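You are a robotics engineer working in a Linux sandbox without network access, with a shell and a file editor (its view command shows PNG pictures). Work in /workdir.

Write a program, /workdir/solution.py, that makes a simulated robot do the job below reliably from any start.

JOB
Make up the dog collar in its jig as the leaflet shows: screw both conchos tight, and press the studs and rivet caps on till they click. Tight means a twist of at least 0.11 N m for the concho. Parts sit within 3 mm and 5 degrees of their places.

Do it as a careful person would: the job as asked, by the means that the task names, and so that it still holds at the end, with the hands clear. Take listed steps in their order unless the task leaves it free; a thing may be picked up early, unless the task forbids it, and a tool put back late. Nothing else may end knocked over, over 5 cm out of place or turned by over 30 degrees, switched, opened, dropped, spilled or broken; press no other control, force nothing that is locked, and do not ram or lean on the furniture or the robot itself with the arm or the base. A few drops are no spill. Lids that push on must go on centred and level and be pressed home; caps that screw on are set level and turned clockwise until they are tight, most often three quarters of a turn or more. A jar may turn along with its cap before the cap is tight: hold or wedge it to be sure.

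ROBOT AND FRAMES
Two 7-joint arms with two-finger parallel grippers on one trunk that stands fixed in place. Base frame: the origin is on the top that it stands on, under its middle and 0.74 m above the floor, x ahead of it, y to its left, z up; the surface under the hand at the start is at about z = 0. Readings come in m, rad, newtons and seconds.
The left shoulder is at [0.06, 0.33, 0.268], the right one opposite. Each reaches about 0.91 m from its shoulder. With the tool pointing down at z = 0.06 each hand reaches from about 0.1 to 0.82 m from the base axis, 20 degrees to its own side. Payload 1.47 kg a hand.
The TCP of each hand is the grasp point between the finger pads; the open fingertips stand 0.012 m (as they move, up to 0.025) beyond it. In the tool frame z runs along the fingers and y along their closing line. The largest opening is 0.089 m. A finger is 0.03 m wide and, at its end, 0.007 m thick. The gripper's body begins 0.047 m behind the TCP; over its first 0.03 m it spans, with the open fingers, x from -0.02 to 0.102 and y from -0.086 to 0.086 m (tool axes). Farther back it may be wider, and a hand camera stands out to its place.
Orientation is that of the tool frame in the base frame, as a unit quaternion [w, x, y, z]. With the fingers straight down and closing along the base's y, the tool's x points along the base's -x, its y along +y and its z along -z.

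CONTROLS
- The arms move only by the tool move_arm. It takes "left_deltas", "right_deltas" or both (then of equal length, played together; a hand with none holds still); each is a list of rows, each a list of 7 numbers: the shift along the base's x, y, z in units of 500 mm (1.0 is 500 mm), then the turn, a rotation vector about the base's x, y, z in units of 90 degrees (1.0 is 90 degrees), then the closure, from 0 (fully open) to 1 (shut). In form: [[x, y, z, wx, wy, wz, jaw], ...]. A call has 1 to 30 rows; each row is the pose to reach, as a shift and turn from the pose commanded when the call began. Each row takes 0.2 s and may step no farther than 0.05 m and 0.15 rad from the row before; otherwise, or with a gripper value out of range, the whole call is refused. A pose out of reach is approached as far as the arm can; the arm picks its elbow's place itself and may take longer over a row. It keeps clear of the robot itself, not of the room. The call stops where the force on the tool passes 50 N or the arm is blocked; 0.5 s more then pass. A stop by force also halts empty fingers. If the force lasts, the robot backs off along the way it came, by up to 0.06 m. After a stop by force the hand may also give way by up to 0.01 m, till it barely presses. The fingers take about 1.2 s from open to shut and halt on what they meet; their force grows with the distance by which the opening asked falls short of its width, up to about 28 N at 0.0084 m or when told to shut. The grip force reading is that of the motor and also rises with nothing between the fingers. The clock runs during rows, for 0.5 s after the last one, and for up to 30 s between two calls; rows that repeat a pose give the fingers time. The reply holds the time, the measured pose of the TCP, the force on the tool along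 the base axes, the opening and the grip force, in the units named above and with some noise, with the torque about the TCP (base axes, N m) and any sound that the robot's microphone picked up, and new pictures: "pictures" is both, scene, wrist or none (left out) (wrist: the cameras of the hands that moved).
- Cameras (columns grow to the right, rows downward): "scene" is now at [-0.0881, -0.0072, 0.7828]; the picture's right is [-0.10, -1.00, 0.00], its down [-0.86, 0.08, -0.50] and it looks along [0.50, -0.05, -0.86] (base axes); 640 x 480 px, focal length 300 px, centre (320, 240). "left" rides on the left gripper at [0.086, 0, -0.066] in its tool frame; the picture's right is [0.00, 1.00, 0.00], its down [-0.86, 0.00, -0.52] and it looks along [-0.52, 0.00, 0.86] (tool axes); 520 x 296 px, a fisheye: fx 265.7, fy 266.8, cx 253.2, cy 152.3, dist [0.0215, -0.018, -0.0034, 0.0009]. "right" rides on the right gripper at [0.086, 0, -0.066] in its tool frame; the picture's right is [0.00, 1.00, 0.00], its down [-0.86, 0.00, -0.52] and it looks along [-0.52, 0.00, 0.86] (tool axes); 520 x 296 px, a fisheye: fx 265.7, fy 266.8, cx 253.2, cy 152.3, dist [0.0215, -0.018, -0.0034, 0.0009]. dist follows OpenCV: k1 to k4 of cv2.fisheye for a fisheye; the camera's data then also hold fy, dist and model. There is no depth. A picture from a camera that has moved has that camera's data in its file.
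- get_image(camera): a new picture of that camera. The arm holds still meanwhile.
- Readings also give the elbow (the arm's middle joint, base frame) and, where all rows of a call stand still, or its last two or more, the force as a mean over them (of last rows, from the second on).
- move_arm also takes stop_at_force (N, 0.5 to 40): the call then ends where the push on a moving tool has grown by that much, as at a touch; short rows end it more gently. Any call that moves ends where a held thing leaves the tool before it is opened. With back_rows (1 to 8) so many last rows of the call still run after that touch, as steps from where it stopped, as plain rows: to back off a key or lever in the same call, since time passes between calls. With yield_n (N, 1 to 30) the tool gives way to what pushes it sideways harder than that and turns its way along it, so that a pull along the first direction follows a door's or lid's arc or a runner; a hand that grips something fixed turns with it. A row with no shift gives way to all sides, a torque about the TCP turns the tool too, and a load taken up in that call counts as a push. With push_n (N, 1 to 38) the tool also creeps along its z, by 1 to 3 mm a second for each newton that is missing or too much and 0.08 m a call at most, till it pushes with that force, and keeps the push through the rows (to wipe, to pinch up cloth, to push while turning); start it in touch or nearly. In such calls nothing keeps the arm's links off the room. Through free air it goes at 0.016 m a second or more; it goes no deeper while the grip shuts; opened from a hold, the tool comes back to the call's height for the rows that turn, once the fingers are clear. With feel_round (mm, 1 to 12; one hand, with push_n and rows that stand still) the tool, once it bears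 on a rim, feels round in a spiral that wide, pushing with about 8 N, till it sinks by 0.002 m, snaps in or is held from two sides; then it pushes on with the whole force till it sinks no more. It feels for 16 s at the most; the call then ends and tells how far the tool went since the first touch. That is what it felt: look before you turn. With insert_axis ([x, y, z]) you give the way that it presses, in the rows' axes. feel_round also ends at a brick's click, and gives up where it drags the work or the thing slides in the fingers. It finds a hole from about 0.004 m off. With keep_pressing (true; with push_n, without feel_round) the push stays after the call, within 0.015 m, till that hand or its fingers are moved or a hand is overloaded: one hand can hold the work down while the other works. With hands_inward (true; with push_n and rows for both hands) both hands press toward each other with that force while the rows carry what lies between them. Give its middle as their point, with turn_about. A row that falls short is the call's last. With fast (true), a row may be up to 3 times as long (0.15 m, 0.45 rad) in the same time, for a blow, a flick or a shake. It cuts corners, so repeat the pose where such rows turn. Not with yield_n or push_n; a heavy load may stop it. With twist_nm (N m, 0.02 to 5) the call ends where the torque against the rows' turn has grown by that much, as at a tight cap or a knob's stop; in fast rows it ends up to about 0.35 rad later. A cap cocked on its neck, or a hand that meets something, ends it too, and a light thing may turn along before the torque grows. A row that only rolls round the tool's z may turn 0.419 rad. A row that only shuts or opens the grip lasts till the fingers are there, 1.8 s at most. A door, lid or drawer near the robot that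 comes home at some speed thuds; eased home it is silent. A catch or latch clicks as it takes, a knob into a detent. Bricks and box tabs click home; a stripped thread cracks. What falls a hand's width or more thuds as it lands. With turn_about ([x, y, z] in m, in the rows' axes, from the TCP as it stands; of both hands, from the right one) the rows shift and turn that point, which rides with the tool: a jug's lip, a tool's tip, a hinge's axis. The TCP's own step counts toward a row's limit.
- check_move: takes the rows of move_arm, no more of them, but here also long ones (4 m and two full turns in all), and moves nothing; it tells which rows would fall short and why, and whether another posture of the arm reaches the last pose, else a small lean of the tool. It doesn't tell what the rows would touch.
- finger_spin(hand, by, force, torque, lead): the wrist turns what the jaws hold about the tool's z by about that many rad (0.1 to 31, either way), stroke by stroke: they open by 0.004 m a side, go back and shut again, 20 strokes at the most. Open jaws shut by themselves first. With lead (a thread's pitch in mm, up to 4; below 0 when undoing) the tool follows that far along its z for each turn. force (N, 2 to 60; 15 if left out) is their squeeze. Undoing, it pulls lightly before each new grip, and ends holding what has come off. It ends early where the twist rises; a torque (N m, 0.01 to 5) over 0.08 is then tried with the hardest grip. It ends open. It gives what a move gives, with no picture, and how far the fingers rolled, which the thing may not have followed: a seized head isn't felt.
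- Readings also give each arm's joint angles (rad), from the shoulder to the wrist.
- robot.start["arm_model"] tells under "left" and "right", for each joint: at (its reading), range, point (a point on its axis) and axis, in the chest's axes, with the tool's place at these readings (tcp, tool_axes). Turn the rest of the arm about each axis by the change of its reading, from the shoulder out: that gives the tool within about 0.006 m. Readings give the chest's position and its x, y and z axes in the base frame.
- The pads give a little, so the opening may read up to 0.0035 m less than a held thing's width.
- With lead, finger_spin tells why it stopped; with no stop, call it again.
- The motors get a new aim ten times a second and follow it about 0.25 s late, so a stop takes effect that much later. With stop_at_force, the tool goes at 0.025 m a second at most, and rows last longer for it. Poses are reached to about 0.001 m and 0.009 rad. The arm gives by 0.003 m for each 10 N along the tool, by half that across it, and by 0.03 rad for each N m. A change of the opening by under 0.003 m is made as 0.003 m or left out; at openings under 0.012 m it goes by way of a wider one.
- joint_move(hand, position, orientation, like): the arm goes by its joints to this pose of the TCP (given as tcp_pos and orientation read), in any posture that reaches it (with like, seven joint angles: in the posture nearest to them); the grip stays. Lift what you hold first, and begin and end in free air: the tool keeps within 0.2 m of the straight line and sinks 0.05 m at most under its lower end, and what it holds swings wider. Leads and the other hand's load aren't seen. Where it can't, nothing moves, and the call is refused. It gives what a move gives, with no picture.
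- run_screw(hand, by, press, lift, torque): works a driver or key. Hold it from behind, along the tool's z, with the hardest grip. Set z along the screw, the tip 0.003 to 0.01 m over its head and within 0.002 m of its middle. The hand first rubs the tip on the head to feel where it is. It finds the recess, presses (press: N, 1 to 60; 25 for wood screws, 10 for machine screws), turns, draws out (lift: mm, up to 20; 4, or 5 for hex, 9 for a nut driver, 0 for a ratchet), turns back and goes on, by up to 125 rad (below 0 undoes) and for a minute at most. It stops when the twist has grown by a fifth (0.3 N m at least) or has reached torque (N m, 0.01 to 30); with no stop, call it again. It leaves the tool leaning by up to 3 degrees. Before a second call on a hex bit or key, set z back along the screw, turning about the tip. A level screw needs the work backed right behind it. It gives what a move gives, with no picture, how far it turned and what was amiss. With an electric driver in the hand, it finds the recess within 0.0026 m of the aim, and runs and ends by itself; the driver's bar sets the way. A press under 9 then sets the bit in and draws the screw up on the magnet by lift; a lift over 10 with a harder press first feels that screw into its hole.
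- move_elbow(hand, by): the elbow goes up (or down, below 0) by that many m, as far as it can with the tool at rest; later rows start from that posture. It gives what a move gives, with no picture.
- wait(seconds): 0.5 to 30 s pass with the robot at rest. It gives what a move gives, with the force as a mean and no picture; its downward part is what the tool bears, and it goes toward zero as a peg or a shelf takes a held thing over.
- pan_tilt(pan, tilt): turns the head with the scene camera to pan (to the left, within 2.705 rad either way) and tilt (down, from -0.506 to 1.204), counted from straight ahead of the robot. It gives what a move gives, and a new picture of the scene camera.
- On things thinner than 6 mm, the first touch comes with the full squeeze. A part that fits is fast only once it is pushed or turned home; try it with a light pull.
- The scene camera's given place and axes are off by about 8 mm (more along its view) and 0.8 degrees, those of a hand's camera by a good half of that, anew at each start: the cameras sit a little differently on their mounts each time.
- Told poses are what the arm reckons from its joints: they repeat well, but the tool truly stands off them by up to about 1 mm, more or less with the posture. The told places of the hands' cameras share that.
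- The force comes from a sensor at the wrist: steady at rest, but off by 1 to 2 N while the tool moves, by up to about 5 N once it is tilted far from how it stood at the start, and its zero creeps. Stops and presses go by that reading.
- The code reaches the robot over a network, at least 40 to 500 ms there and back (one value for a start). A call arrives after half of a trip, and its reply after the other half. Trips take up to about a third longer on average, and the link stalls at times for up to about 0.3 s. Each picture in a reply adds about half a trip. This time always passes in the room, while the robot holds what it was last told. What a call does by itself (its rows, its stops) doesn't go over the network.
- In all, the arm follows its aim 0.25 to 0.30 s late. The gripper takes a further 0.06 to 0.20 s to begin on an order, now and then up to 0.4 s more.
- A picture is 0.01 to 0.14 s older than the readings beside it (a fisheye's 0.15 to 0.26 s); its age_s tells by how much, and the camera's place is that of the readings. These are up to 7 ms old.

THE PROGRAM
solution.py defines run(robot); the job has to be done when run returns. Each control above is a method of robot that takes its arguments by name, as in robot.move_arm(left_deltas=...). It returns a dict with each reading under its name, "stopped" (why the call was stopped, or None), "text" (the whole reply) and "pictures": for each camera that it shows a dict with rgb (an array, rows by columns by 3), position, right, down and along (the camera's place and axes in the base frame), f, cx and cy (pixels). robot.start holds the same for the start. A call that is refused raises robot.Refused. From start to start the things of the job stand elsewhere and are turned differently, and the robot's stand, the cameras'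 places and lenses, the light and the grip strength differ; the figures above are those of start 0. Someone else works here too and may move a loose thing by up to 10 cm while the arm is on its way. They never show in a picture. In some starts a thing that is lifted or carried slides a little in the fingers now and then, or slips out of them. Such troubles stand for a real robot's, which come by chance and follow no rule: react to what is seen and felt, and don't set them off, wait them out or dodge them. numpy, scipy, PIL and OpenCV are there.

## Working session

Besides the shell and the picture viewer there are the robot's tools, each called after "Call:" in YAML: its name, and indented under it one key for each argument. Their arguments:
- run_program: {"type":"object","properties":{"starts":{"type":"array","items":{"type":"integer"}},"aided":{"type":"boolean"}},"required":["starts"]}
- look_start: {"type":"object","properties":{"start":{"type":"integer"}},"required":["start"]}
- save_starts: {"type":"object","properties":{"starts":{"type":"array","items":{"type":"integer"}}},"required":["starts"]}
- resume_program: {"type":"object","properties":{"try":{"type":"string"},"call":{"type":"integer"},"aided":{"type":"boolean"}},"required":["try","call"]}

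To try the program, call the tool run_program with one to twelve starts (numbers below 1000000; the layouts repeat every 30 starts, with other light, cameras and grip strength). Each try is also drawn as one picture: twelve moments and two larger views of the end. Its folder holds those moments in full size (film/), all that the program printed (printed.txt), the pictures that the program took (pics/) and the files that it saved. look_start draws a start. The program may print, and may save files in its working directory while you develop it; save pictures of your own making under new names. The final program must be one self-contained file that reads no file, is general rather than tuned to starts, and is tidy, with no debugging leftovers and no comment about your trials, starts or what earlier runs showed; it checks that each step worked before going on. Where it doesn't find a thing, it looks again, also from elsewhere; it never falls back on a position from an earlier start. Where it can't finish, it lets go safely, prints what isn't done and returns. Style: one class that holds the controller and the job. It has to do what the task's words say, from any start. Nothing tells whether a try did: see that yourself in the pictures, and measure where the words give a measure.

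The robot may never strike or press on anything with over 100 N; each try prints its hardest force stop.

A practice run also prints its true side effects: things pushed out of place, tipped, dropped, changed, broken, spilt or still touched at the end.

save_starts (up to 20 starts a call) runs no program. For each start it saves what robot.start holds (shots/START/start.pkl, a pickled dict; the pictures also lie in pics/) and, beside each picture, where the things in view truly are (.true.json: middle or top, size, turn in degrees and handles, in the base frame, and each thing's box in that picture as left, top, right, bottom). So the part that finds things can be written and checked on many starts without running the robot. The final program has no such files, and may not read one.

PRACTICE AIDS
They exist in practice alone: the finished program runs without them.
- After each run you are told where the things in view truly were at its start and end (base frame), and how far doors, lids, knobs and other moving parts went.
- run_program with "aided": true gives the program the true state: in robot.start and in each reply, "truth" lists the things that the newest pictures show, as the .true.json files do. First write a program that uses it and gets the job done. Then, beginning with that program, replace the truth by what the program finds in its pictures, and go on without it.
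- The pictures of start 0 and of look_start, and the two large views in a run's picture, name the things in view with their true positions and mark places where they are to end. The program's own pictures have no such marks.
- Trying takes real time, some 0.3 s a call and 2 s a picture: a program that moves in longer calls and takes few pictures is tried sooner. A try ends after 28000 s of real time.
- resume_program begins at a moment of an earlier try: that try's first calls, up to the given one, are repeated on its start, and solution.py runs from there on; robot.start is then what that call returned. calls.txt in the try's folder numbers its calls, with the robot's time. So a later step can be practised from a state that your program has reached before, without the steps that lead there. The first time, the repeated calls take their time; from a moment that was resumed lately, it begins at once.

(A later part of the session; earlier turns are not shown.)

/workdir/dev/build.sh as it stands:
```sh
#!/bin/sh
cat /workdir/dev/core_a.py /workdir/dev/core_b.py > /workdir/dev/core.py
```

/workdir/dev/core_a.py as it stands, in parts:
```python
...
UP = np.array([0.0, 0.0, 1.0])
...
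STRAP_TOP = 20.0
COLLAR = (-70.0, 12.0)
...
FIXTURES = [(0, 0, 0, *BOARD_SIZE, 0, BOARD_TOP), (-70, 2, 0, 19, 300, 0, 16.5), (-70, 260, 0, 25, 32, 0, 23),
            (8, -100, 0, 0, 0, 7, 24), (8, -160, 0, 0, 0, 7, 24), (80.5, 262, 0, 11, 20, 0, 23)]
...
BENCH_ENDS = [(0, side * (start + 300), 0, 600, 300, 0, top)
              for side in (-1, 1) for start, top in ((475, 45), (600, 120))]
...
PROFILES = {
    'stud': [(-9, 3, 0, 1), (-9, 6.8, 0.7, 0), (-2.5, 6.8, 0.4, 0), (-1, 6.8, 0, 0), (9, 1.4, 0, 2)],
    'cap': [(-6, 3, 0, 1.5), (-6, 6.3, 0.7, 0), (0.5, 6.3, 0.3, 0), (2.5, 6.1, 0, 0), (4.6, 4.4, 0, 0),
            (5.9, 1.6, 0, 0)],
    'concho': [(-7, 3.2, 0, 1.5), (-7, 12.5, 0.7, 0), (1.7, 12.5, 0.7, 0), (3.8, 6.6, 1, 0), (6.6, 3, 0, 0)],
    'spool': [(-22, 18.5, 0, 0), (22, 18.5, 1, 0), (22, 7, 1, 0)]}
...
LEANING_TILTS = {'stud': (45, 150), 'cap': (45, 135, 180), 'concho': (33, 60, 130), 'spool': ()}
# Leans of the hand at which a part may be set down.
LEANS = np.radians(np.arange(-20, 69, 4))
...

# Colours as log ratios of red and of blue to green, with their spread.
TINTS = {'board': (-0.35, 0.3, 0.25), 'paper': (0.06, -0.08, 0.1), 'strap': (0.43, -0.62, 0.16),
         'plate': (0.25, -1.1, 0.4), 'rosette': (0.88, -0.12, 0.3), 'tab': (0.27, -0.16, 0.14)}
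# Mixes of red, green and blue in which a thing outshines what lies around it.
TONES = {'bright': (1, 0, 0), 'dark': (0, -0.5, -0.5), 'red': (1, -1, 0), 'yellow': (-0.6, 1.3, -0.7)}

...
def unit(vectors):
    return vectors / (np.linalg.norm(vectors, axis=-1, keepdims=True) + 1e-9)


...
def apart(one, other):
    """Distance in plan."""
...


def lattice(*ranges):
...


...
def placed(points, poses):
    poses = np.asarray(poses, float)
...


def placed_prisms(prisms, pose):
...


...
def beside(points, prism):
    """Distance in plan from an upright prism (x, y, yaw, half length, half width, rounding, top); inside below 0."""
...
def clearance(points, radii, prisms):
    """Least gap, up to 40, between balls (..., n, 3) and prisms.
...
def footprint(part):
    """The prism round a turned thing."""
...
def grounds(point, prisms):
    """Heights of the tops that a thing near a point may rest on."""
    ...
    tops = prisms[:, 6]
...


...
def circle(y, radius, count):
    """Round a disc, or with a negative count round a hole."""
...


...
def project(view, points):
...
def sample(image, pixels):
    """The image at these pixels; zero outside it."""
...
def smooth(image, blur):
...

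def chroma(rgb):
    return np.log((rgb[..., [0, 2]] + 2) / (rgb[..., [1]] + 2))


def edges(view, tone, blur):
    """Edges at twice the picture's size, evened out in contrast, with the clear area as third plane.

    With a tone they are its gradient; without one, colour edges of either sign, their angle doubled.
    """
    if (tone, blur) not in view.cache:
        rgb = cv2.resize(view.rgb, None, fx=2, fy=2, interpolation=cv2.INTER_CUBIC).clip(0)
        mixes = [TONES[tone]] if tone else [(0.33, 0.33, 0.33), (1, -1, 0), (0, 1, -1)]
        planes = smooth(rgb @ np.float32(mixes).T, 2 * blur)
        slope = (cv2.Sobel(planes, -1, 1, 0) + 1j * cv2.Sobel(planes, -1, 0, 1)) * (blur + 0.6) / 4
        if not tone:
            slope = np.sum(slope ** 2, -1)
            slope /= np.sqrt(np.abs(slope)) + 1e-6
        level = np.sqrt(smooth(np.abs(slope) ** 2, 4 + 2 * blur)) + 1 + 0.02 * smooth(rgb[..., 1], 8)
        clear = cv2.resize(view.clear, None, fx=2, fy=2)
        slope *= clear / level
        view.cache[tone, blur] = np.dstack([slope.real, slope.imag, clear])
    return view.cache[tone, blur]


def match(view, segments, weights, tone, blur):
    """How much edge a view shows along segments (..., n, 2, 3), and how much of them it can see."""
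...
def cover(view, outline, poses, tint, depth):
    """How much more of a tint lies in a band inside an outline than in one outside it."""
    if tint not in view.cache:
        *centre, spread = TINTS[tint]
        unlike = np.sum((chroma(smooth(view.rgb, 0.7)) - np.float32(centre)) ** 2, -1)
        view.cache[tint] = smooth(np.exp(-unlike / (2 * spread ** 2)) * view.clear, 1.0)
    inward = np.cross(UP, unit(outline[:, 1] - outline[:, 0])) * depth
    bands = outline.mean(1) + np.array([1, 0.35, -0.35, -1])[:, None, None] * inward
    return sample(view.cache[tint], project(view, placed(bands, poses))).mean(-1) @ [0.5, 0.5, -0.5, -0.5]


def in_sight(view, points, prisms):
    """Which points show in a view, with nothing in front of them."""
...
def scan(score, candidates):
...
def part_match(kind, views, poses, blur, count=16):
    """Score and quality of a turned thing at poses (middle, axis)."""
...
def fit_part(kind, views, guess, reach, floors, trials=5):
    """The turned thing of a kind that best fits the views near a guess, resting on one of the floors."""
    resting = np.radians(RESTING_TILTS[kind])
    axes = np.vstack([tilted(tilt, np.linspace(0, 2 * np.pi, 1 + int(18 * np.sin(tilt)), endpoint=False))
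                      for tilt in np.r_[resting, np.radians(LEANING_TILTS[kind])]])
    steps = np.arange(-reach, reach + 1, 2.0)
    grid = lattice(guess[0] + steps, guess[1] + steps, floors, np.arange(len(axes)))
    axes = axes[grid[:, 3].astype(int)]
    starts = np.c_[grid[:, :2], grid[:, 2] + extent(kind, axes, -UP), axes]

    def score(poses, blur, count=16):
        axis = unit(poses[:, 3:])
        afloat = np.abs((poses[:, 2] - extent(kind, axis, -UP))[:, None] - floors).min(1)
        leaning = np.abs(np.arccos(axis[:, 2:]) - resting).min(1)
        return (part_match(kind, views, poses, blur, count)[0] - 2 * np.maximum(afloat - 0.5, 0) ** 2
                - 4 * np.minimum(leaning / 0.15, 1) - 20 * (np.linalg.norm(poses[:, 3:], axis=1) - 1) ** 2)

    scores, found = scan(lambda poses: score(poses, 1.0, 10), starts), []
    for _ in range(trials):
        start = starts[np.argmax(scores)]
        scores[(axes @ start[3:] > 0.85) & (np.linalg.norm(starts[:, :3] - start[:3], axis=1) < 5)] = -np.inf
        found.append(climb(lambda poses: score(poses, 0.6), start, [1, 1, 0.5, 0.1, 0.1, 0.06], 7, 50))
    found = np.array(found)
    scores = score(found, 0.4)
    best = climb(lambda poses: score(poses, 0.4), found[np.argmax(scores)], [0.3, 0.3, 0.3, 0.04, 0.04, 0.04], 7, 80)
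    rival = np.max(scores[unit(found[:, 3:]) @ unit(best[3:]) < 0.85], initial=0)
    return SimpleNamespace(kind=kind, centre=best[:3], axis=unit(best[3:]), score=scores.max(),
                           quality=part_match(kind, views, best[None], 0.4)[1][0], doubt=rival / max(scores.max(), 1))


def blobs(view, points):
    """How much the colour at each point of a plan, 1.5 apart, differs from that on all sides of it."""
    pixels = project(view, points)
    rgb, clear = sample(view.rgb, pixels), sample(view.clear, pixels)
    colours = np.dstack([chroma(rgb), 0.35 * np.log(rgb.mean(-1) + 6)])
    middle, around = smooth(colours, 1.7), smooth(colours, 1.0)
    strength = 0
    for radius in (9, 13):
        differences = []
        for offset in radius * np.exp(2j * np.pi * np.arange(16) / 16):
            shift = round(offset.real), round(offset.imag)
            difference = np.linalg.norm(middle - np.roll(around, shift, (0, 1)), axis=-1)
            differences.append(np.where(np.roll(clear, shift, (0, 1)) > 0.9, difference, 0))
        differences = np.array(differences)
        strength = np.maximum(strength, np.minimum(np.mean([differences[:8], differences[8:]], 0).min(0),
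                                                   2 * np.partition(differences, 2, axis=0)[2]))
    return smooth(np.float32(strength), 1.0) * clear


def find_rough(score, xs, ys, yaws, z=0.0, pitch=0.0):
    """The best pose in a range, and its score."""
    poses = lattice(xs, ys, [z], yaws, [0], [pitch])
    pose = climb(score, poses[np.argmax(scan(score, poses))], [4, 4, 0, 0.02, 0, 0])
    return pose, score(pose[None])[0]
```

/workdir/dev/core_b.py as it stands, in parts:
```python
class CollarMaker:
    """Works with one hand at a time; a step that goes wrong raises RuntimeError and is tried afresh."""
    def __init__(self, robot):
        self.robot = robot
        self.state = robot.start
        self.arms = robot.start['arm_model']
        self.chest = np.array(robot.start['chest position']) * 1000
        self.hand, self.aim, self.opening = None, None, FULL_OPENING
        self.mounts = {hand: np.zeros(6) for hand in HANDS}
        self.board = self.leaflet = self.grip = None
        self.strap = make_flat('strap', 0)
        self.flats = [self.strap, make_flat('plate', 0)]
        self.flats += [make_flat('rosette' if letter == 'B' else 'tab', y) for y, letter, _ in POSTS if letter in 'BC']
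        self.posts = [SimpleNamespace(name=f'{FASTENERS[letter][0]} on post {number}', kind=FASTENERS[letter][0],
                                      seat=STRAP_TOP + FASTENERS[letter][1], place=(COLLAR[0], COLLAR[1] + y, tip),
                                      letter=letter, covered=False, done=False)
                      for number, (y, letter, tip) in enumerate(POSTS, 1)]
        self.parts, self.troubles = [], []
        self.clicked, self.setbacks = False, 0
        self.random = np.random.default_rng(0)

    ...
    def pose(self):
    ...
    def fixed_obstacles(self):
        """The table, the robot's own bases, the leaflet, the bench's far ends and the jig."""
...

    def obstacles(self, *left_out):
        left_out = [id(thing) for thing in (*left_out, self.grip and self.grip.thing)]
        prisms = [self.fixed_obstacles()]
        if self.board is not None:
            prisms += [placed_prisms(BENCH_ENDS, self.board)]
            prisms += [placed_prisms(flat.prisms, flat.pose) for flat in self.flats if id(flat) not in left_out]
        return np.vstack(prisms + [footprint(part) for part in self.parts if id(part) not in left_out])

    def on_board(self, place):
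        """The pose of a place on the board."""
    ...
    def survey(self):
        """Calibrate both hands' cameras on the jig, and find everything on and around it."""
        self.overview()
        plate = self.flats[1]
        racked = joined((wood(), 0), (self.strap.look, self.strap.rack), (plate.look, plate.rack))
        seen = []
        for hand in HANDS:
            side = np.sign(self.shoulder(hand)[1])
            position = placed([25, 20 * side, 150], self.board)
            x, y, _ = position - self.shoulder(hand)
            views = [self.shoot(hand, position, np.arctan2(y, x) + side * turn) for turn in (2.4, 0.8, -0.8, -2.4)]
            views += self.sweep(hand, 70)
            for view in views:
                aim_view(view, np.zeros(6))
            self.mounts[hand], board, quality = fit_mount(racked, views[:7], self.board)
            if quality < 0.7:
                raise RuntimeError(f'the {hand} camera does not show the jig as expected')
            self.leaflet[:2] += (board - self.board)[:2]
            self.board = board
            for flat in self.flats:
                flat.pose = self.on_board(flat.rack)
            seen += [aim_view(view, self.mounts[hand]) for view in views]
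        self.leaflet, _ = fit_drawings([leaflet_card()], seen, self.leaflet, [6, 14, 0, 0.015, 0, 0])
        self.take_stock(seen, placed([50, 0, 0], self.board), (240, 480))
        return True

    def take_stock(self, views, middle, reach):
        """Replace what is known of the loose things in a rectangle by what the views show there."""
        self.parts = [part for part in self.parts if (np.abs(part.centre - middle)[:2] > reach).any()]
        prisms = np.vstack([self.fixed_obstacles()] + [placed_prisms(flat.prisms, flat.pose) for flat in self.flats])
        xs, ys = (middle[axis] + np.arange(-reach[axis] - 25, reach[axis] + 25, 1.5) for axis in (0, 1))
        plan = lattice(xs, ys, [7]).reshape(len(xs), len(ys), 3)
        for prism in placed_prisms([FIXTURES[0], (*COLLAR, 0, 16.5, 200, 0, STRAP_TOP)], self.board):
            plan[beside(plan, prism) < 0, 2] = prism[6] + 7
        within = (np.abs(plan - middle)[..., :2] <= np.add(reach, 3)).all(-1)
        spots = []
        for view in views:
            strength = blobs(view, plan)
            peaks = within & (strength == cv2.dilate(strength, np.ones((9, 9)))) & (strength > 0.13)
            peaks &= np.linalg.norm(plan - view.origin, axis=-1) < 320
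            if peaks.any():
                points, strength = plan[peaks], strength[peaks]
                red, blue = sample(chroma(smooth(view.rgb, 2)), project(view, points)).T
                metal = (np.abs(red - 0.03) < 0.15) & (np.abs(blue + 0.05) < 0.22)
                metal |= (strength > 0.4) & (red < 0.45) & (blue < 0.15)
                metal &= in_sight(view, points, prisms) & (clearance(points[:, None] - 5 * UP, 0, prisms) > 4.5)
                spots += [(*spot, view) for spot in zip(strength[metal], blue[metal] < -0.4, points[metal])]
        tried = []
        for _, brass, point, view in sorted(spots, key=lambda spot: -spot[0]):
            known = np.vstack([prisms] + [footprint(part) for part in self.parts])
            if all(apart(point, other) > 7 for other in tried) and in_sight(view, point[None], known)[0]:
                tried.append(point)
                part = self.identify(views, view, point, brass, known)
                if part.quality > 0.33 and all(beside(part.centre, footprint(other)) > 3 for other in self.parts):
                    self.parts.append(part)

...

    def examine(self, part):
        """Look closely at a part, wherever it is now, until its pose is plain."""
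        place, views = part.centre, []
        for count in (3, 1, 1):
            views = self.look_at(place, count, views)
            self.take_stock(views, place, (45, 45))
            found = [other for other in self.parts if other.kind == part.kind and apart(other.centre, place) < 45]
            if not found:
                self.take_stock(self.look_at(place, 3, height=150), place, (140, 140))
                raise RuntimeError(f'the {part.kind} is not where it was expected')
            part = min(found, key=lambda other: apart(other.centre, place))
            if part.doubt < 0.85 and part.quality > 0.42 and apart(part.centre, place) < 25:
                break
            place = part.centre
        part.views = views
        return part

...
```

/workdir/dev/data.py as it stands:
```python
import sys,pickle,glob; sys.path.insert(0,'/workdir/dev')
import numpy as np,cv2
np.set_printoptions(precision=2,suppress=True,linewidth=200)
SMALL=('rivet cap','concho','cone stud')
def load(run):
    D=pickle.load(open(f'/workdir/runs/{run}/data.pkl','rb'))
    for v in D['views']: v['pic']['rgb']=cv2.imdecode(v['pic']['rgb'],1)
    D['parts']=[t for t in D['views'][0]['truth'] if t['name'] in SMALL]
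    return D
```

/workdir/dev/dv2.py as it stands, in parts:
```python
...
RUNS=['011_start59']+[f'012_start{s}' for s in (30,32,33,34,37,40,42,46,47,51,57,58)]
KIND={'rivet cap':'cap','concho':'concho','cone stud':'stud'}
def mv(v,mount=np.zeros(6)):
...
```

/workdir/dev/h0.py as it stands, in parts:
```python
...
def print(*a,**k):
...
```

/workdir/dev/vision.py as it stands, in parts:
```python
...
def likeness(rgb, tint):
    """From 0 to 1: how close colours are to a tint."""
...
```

View /workdir/view/a.png

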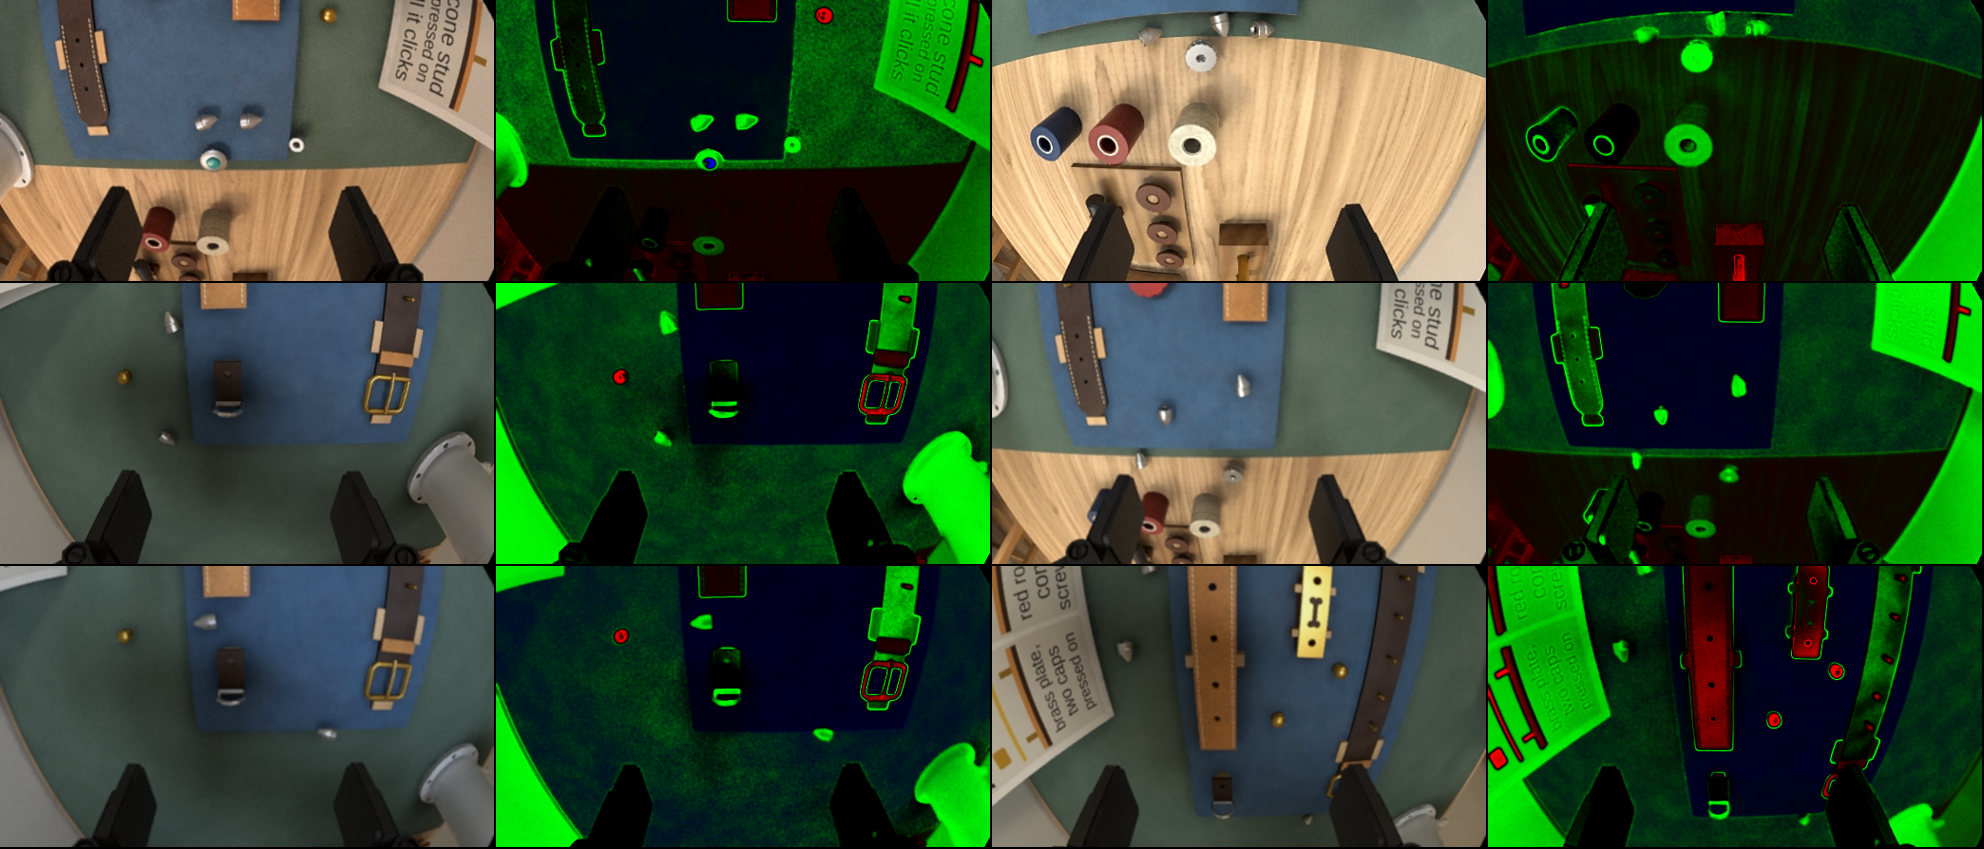

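```bash
cd /workdir; cat > dev/patch.py <<'E'
class F:
    def __init__(s,p): s.p=p; s.s=open(p).read()
    def rep(s,a,b,n=1):
        assert s.s.count(a)==n,(s.s.count(a),a); s.s=s.s.replace(a,b)
    def span(s,a,b,new):
        i=s.s.index(a); j=s.s.index(b,i) if b else len(s.s); s.s=s.s[:i]+new+s.s[j:]
    def save(s): open(s.p,'w').write(s.s)
A=F('/workdir/dev/core_a.py'); B=F('/workdir/dev/core_b.py')
def done():
    A.save(); B.save(); open('/workdir/dev/core.py','w').write(A.s+B.s)
E
python3 - <<'E'
import sys; sys.path.insert(0,'dev')
from patch import *
A.span("# Colours as log","# Mixes of red",'''# Colours as log ratios of red and of blue to green, with their spread.
TINTS = {'board': [(-0.35, 0.3, 0.25)], 'paper': [(0.06, -0.08, 0.1)], 'strap': [(0.43, -0.62, 0.16)],
         'plate': [(0.25, -1.1, 0.4)], 'rosette': [(0.88, -0.12, 0.3)], 'tab': [(0.27, -0.16, 0.14)],
         'cap': [(0.25, -1.05, 0.3)], 'stud': [(0.04, -0.05, 0.13)], 'concho': [(0.04, -0.05, 0.13), (-0.85, -0.05, 0.25)]}
''')
A.span("def chroma","def edges",'''def likeness(view, tint):
    """From 0 to 1: how close a view's colours are to a tint."""
    if tint not in view.cache:
        rgb = smooth(view.rgb, 0.7)
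        ratios = np.log((rgb[..., [0, 2]] + 2) / (rgb[..., [1]] + 2))
        alike = np.max([np.exp(-np.sum((ratios - np.float32([red, blue])) ** 2, -1) / (2 * spread ** 2))
                        for red, blue, spread in TINTS[tint]], 0)
        view.cache[tint] = alike * np.clip(rgb.max(-1) / 25 - 1, 0, 1) * view.clear
    return view.cache[tint]


''')
A.span("    if tint not in view.cache:\n        *centre","    inward =","")
A.rep("sample(view.cache[tint], project(view, placed(bands, poses)))","sample(likeness(view, tint), project(view, placed(bands, poses)))")
A.span("def blobs","def find_rough",'''def filling(part, views):
    """How much of a turned part's body shows its colour."""
    height, radius, _, _ = np.array(PROFILES[part.kind], float).T
    levels = np.linspace(height[0] + 1, height[-1] - 2, 5)
    body = np.vstack([circle(0, 0.8 * np.interp(level, height, radius), 12)[:, 0] + level * UP for level in levels])
    body = part.centre + Rotation.align_vectors([part.axis], [UP])[0].apply(body)
    found, visible = np.sum([[sample(plane, project(view, body)).sum() for plane in (likeness(view, part.kind), view.clear)]
                             for view in views], 0)
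    return found / (visible + 1)


def peaks(strength, least, spacing):
    return (strength == cv2.dilate(strength, np.ones((spacing, spacing)))) & (strength > least)


''')
B.span("    def take_stock","    def examine",'''    def find_spools(self, views):
        """The spools on the bench, by the rings of their tops."""
        rings = np.vstack([circle(0, 18.5, 16), circle(0, 7, 8)])
        steps, spools = np.arange(-170, 171, 3), []
        for view in views:
            tops = lattice(view.origin[0] + steps, view.origin[1] + steps, [44])
            strength = scan(lambda batch: match(view, rings + batch[:, None, None], 1 / len(rings), None, 1.2)[0], tops)
            for top in tops[peaks(strength.reshape(len(steps), -1), 0.55, 9).ravel()]:
                if beside(top, placed_prisms(FIXTURES, self.board)[0]) > 15 and all(
                        apart(top, spool.centre) > 25 for spool in spools):
                    spool = fit_part('spool', self.showing(views, top, self.fixed_obstacles()), top, 2, np.zeros(1), 1)
                    if spool.quality > 0.75:
                        spools.append(spool)
        return spools

    @staticmethod
    def showing(views, point, prisms):
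        """The nearest views that show a point."""
        views = sorted(views, key=lambda view: np.linalg.norm(view.origin - point))
        return [view for view in views if in_sight(view, point[None], prisms)[0]][:4] or views[:1]

    def take_stock(self, views, middle, reach):
        """Replace what is known of the small parts in a rectangle by what the views show there."""
        self.parts = [part for part in self.parts if (np.abs(part.centre - middle)[:2] > reach).any()]
        prisms = self.obstacles(bench=False)
        xs, ys = (middle[axis] + np.arange(-reach[axis] - 30, reach[axis] + 30, 1.5) for axis in (0, 1))
        plan = lattice(xs, ys, [7]).reshape(len(xs), len(ys), 3)
        for prism in placed_prisms([FIXTURES[0], (*COLLAR, 0, 16.5, 200, 0, STRAP_TOP)], self.board):
            plan[beside(plan, prism) < 0, 2] = prism[6] + 7
        within = (np.abs(plan - middle)[..., :2] <= np.add(reach, 4)).all(-1)
        spots = []
        for view in views:
            pixels, near = project(view, plan), within & (np.linalg.norm(plan - view.origin, axis=-1) < 330)
            for kinds in (['cap'], ['concho', 'stud']):
                alike = sample(likeness(view, kinds[0]), pixels)
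                solid = cv2.morphologyEx(alike, cv2.MORPH_OPEN, np.ones((4, 4)), anchor=(1, 1))
                strength = smooth(solid, 2.8) - smooth(alike, 13)
                found = near & peaks(strength, 0.14, 7)
                if found.any():
                    found[found] = (in_sight(view, plan[found], prisms)
                                    & (clearance(plan[found][:, None] - 5 * UP, 0, prisms) > 3.5))
                    spots += [(*spot, kinds, view) for spot in zip(strength[found], plan[found])]
        tried = []
        for _, point, kinds, view in sorted(spots, key=lambda spot: -spot[0]):
            prisms = self.obstacles(bench=False)
            if all(apart(point, other) > 6 for other in tried) and in_sight(view, point[None], prisms)[0]:
                tried.append(point)
                showing, floors = self.showing(views, point, prisms), grounds(point, self.obstacles(*self.parts))
                for kind in kinds:
                    part = fit_part(kind, showing, point, 4, floors)
                    part.filling = filling(part, showing)
                    part.quality *= part.filling
                    if part.quality > LEAST_QUALITY[kind]:
                        if all(beside(part.centre, footprint(other)) > 3 for other in self.parts):
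                            self.parts.append(part)
                        break

''')
B.rep('''    def obstacles(self, *left_out):''','''    def obstacles(self, *left_out, bench=True):''')
B.rep('''            prisms += [placed_prisms(BENCH_ENDS, self.board)]''','''            prisms += [placed_prisms(BENCH_ENDS, self.board)] * bench''')
B.rep('''[footprint(part) for part in self.parts if id(part) not in left_out]''','''[footprint(part) for part in self.parts + self.spools if id(part) not in left_out]''')
B.rep("self.parts, self.troubles = [], []","self.parts, self.spools, self.troubles = [], [], []")
B.rep('''        self.take_stock(seen, placed''','''        self.spools = self.find_spools(seen)
        self.take_stock(seen, placed''')
A.rep('''# Leans of the hand''','''# How well edges and colour must agree for a part to count as found.
LEAST_QUALITY = {'stud': 0.2, 'cap': 0.25, 'concho': 0.4}
# Leans of the hand''')
done()
E
cat > /tmp/a.py <<'E'
import sys,time; sys.path.insert(0,'/workdir/dev')
from dv2 import *
CAL=pickle.load(open('dev/cal2.pkl','rb'))
start=pickle.load(open('shots/0/start.pkl','rb'))
of=core.filling; LOG=[]
def fl(p,v):
    f=of(p,v); LOG.append((p,p.quality,f,len(v))); return f
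core.filling=fl
for run in RUNS[int(sys.argv[1])::2]:
    D=load(run); c=CollarMaker(SimpleNamespace(start=start)); c.board=CAL[run,'right'][1]; c.leaflet=CAL[run,'leaflet']; LOG.clear()
    for f in c.flats: f.pose=c.on_board(f.rack)
    views=[mv(v,CAL[run,v['cam']][0]) for v in D['views'] if v['tag'] in('cal','survey')]
    t=time.time(); c.spools=c.find_spools(views); print(run[-2:],'%.0fs'%(time.time()-t),[(*(s.centre-c.board[:3])[:2].round().astype(int).tolist(),round(float(s.quality),1)) for s in c.spools],end=' ')
    t=time.time(); c.take_stock(views,placed([50,0,0],c.board),(240,480))
    print('%.0fs'%(time.time()-t),len(LOG),end=' '); T=list(D['parts']); Q={}
    for p in c.parts:
        d=[apart(np.array(t['centre'])*1000,p.centre) for t in T]; k=np.argmin(d) if T else None
        if T and d[k]<6 and KIND[T[k]['name']]==p.kind: Q.setdefault(p.kind,[]).append(p.quality); T.pop(k)
        else: print(p.kind[:3],(p.centre-c.board[:3]).round().astype(int),'%.2f/%.2f'%(p.quality,p.filling),end=' ')
    print('min',{k:round(float(min(v)),2) for k,v in Q.items()},'rej con %.2f'%max(q*f for p,q,f,n in LOG if p.kind=='concho' and q*f<0.4),'MISSED',[(t['name'],(np.array(t['centre'])*1000-c.board[:3]).round().tolist()) for t in T],flush=True)
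E
(OMP_NUM_THREADS=1 python3 /tmp/a.py 0 > /tmp/o0 2>&1 & OMP_NUM_THREADS=1 python3 /tmp/a.py 1 >/tmp/o1 2>&1; wait); cat /tmp/o0 /tmp/o1
```

```text
59 2s [(-101, -427, 1.6), (-31, -427, 1.4), (40, -428, 1.2)] 64s 97 min {'stud': 0.23, 'concho': 0.51, 'cap': 0.46} rej con 0.18 MISSED []
32 2s [(-101, -426, 1.4), (-30, -426, 1.3), (41, -426, 1.1)] 77s 107 stu [-75 330   7] 0.24/0.71 stu [-60   7  20] 0.25/0.65 stu [-55  53  18] 0.20/0.69 min {'stud': 0.28, 'concho': 0.48, 'cap': 0.61} rej con 0.21 MISSED [('cone stud', [-67.0, 322.0, 19.0])]
34 2s [(-101, -426, 1.5), (-30, -425, 1.3), (40, -425, 1.1)] 64s 90 stu [ 127 -251   17] 0.25/0.55 min {'stud': 0.21, 'concho': 0.84, 'cap': 0.4} rej con 0.39 MISSED [('concho', [129.0, -249.0, 13.0])]
40 2s [(-102, -426, 1.4), (-32, -426, 1.3), (39, -427, 1.1)] 74s 106 min {'stud': 0.32, 'concho': 0.54, 'cap': 0.5} rej con 0.24 MISSED []
46 2s [(-102, -426, 1.5), (-31, -426, 1.3), (40, -426, 1.1)] 65s 91 con [239 162  11] 0.46/0.85 stu [  42 -333   17] 0.25/0.46 min {'stud': 0.31, 'concho': 0.81, 'cap': 0.41} rej con 0.37 MISSED [('concho', [46.0, -325.0, 19.0])]
51 2s [(-30, -425, 1.3), (40, -425, 1.1)] 90s 109 stu [-55  45  19] 0.22/0.75 stu [-56  -1  18] 0.21/0.74 stu [-60 -31  19] 0.21/0.70 stu [-60  13  19] 0.20/0.60 stu [-56 108  18] 0.24/0.72 stu [-56  87  18] 0.22/0.67 stu [-55  72  18] 0.22/0.66 min {'stud': 0.27, 'concho': 0.48, 'cap': 0.55} rej con 0.25 MISSED [('rivet cap', [133.0, -71.0, 6.0])]
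58 2s [(-102, -426, 1.3), (-31, -426, 1.3), (40, -426, 1.0)] 77s 103 stu [-60  18  22] 0.23/0.64 stu [-55 -45  18] 0.20/0.70 stu [-54 110  18] 0.22/0.71 stu [-53 179  19] 0.21/0.60 stu [-55  94  18] 0.22/0.72 stu [-77 174  22] 0.22/0.49 stu [-76 112  22] 0.23/0.44 stu [-58  49  21] 0.24/0.66 stu [-56 -26  18] 0.20/0.69 stu [-72 162  23] 0.28/0.61 min {'stud': 0.29, 'concho': 0.55, 'cap': 0.52} rej con 0.39 MISSED [('concho', [74.0, -366.0, 7.0])]
30 2s [(-102, -425, 1.6), (-31, -425, 1.4), (40, -425, 1.2)] 106s 160 stu [  18 -454    6] 0.31/0.74 stu [-59  11  22] 0.21/0.55 min {'stud': 0.49, 'concho': 0.48, 'cap': 0.55} rej con 0.35 MISSED []
33 2s [(-102, -425, 1.3), (-31, -426, 1.2), (39, -425, 1.0)] 74s 104 stu [-60  13  22] 0.21/0.57 min {'stud': 0.25, 'concho': 0.52, 'cap': 0.51} rej con 0.23 MISSED []
37 2s [(-101, -425, 1.5), (-30, -425, 1.3), (40, -424, 1.1)] 71s 98 stu [-78   4  17] 0.21/0.63 min {'stud': 0.29, 'concho': 0.51, 'cap': 0.36} rej con 0.22 MISSED []
42 2s [(-101, -426, 1.5), (-30, -426, 1.4), (40, -426, 1.2)] 86s 122 stu [  30 -321   18] 0.35/0.73 stu [-76 173  22] 0.21/0.53 stu [-60  12  20] 0.21/0.65 stu [-78 116  23] 0.22/0.67 stu [-54  94  18] 0.20/0.65 stu [-54  71  18] 0.20/0.68 stu [-71 100  24] 0.25/0.66 min {'stud': 0.23, 'concho': 0.48, 'cap': 0.27} rej con 0.30 MISSED [('cone stud', [29.0, -315.0, 19.0])]
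47 2s [(-102, -426, 1.5), (-31, -426, 1.3), (39, -426, 1.1)] 38s 52 min {'stud': 0.22, 'concho': 0.41, 'cap': 0.59} rej con 0.19 MISSED [('cone stud', [-79.0, 351.0, 6.0]), ('cone stud', [70.0, -340.0, 7.0])]
57 2s [(-101, -426, 1.3), (-30, -426, 1.2), (41, -425, 1.0)] 90s 110 stu [ -62 -370    7] 0.42/0.80 stu [  91 -320   18] 0.36/0.83 stu [-56 -60  18] 0.22/0.73 stu [-56 -25  18] 0.21/0.71 min {'stud': 0.29, 'concho': 0.8, 'cap': 0.34} rej con 0.38 MISSED [('concho', [-62.0, -367.0, 7.0]), ('cone stud', [47.0, -344.0, 9.0]), ('cone stud', [88.0, -312.0, 19.0])]
```

```bash
cd /workdir; python3 - <<'E'
import sys; sys.path.insert(0,'dev')
from patch import *
B.rep('''        for prism in placed_prisms([FIXTURES[0], (*COLLAR, 0, 16.5, 200, 0, STRAP_TOP)], self.board):
            plan[beside(plan, prism) < 0, 2] = prism[6] + 7
        within = (np.abs(plan - middle)[..., :2] <= np.add(reach, 4)).all(-1)
''','''        board, collar = placed_prisms(FIXTURES[:2], self.board)
        on_strap = beside(plan, placed_prisms(self.strap.prisms, self.strap.pose)[0]) < -2
        plan[..., 2] += np.where(on_strap, self.strap.pose[2], BOARD_TOP * (beside(plan, board) < 0))
        within = (np.abs(plan - middle)[..., :2] <= np.add(reach, 4)).all(-1) & (on_strap | (beside(plan, collar) > 2))
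''')
B.span("                for kind in kinds:\n                    part = fit_part","    def examine",'''                fits = [fit_part(kind, showing, point, 4, floors) for kind in kinds]
                part = max(fits, key=lambda fit: fit.quality * np.sqrt(max(fit.score, 0)))
                if part.quality > 0.17 and all(beside(part.centre, footprint(other)) > 3 for other in self.parts):
                    self.parts.append(part)

''')
A.span("# How well edges and colour","# Leans of the hand","")
A.rep('''    return SimpleNamespace(kind=kind, centre=best[:3], axis=unit(best[3:]), score=scores.max(),
                           quality=part_match(kind, views, best[None], 0.4)[1][0], doubt=rival / max(scores.max(), 1))
''','''    part = SimpleNamespace(kind=kind, centre=best[:3], axis=unit(best[3:]), score=scores.max(),
                           doubt=rival / max(scores.max(), 1))
    part.quality = part_match(kind, views, best[None], 0.4)[1][0] * (filling(part, views) if kind in TINTS else 1)
    return part
''')
B.rep("[0]][:4] or views[:1]","[0]][:5] or views[:1]")
done()
s=open('/tmp/a.py').read()
s=s.replace('''of=core.filling; LOG=[]
def fl(p,v):
    f=of(p,v); LOG.append((p,p.quality,f,len(v))); return f
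core.filling=fl''','''of=core.fit_part; LOG=[]
def fl(k,v,*a):
    p=of(k,v,*a)
    if k!='spool': LOG.append(p)
    return p
core.fit_part=fl''')
s=s.replace("'%.2f/%.2f'%(p.quality,p.filling)","'%.2f/%.0f'%(p.quality,p.score)").replace("'rej con %.2f'%max(q*f for p,q,f,n in LOG if p.kind=='concho' and q*f<0.4),","'ratio',np.sort([a.quality*max(a.score,0)**.5/(b.quality*max(b.score,.1)**.5) for a,b in zip(LOG,LOG[1:]) if a.kind=='concho'])[-5:],")
s=s.replace(",[(*(s.centre-c.board[:3])[:2].round().astype(int).tolist(),round(float(s.quality),1)) for s in c.spools]",",len(c.spools)").replace("d[k]<6","d[k]<12")
open('/tmp/a.py','w').write(s)
E
(OMP_NUM_THREADS=1 python3 /tmp/a.py 0 > /tmp/o0 2>&1 & OMP_NUM_THREADS=1 python3 /tmp/a.py 1 >/tmp/o1 2>&1; wait); cat /tmp/o0 /tmp/o1
```

```text
59 3s 3 51s 52 min {'stud': 0.25, 'concho': 0.51, 'cap': 0.43} ratio [ 0.29  4.58  4.9   7.66 66.78] MISSED [('cone stud', [59.0, -342.0, 7.0])]
32 2s 3 50s 51 min {'stud': 0.24, 'concho': 0.48, 'cap': 0.59} ratio [0.37 0.5  2.59 5.19 9.9 ] MISSED []
34 2s 3 62s 52 min {'stud': 0.2, 'concho': 0.43, 'cap': 0.38} ratio [0.47 0.98 2.32 3.79 9.42] MISSED []
40 2s 3 44s 48 min {'stud': 0.29, 'concho': 0.52, 'cap': 0.5} ratio [0.48 0.52 0.78 3.92 6.03] MISSED []
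46 2s 3 89s 102 stu [234 157   6] 0.55/24 con [270 176  13] 0.18/8 min {'stud': 0.31, 'concho': 0.37, 'cap': 0.41} ratio [17.08 19.22 23.69 24.53 45.26] MISSED []
51 2s 2 48s 54 min {'stud': 0.27, 'concho': 0.47, 'cap': 0.22} ratio [ 3.6   3.86  5.76  7.93 10.33] MISSED []
58 2s 3 48s 49 min {'stud': 0.29, 'concho': 0.37, 'cap': 0.53} ratio [0.36 0.42 0.86 4.12 4.46] MISSED []
30 4s 3 79s 91 con [  28 -457   14] 0.35/32 min {'stud': 0.42, 'concho': 0.44, 'cap': 0.56} ratio [13.33 13.85 13.91 14.93 16.26] MISSED []
33 2s 3 51s 51 min {'stud': 0.25, 'concho': 0.48, 'cap': 0.44} ratio [ 2.83  4.52  9.14 11.15 11.55] MISSED []
37 2s 3 42s 41 min {'stud': 0.27, 'concho': 0.51, 'cap': 0.36} ratio [0.43 0.45 0.55 4.39 6.58] MISSED []
42 2s 3 37s 39 con [-17 337  13] 0.21/16 min {'stud': 0.2, 'concho': 0.44, 'cap': 0.24} ratio [ 0.55  0.63  2.21  9.76 26.38] MISSED [('cone stud', [-11.0, 326.0, 19.0])]
47 2s 3 62s 69 min {'stud': 0.18, 'concho': 0.41, 'cap': 0.58} ratio [11.87 11.87 13.88 14.58 15.02] MISSED [('cone stud', [70.0, -340.0, 7.0])]
57 2s 3 46s 50 min {'stud': 0.29, 'concho': 0.38, 'cap': 0.34} ratio [ 0.7   1.38  5.7   7.3  15.37] MISSED [('cone stud', [47.0, -344.0, 9.0])]
```

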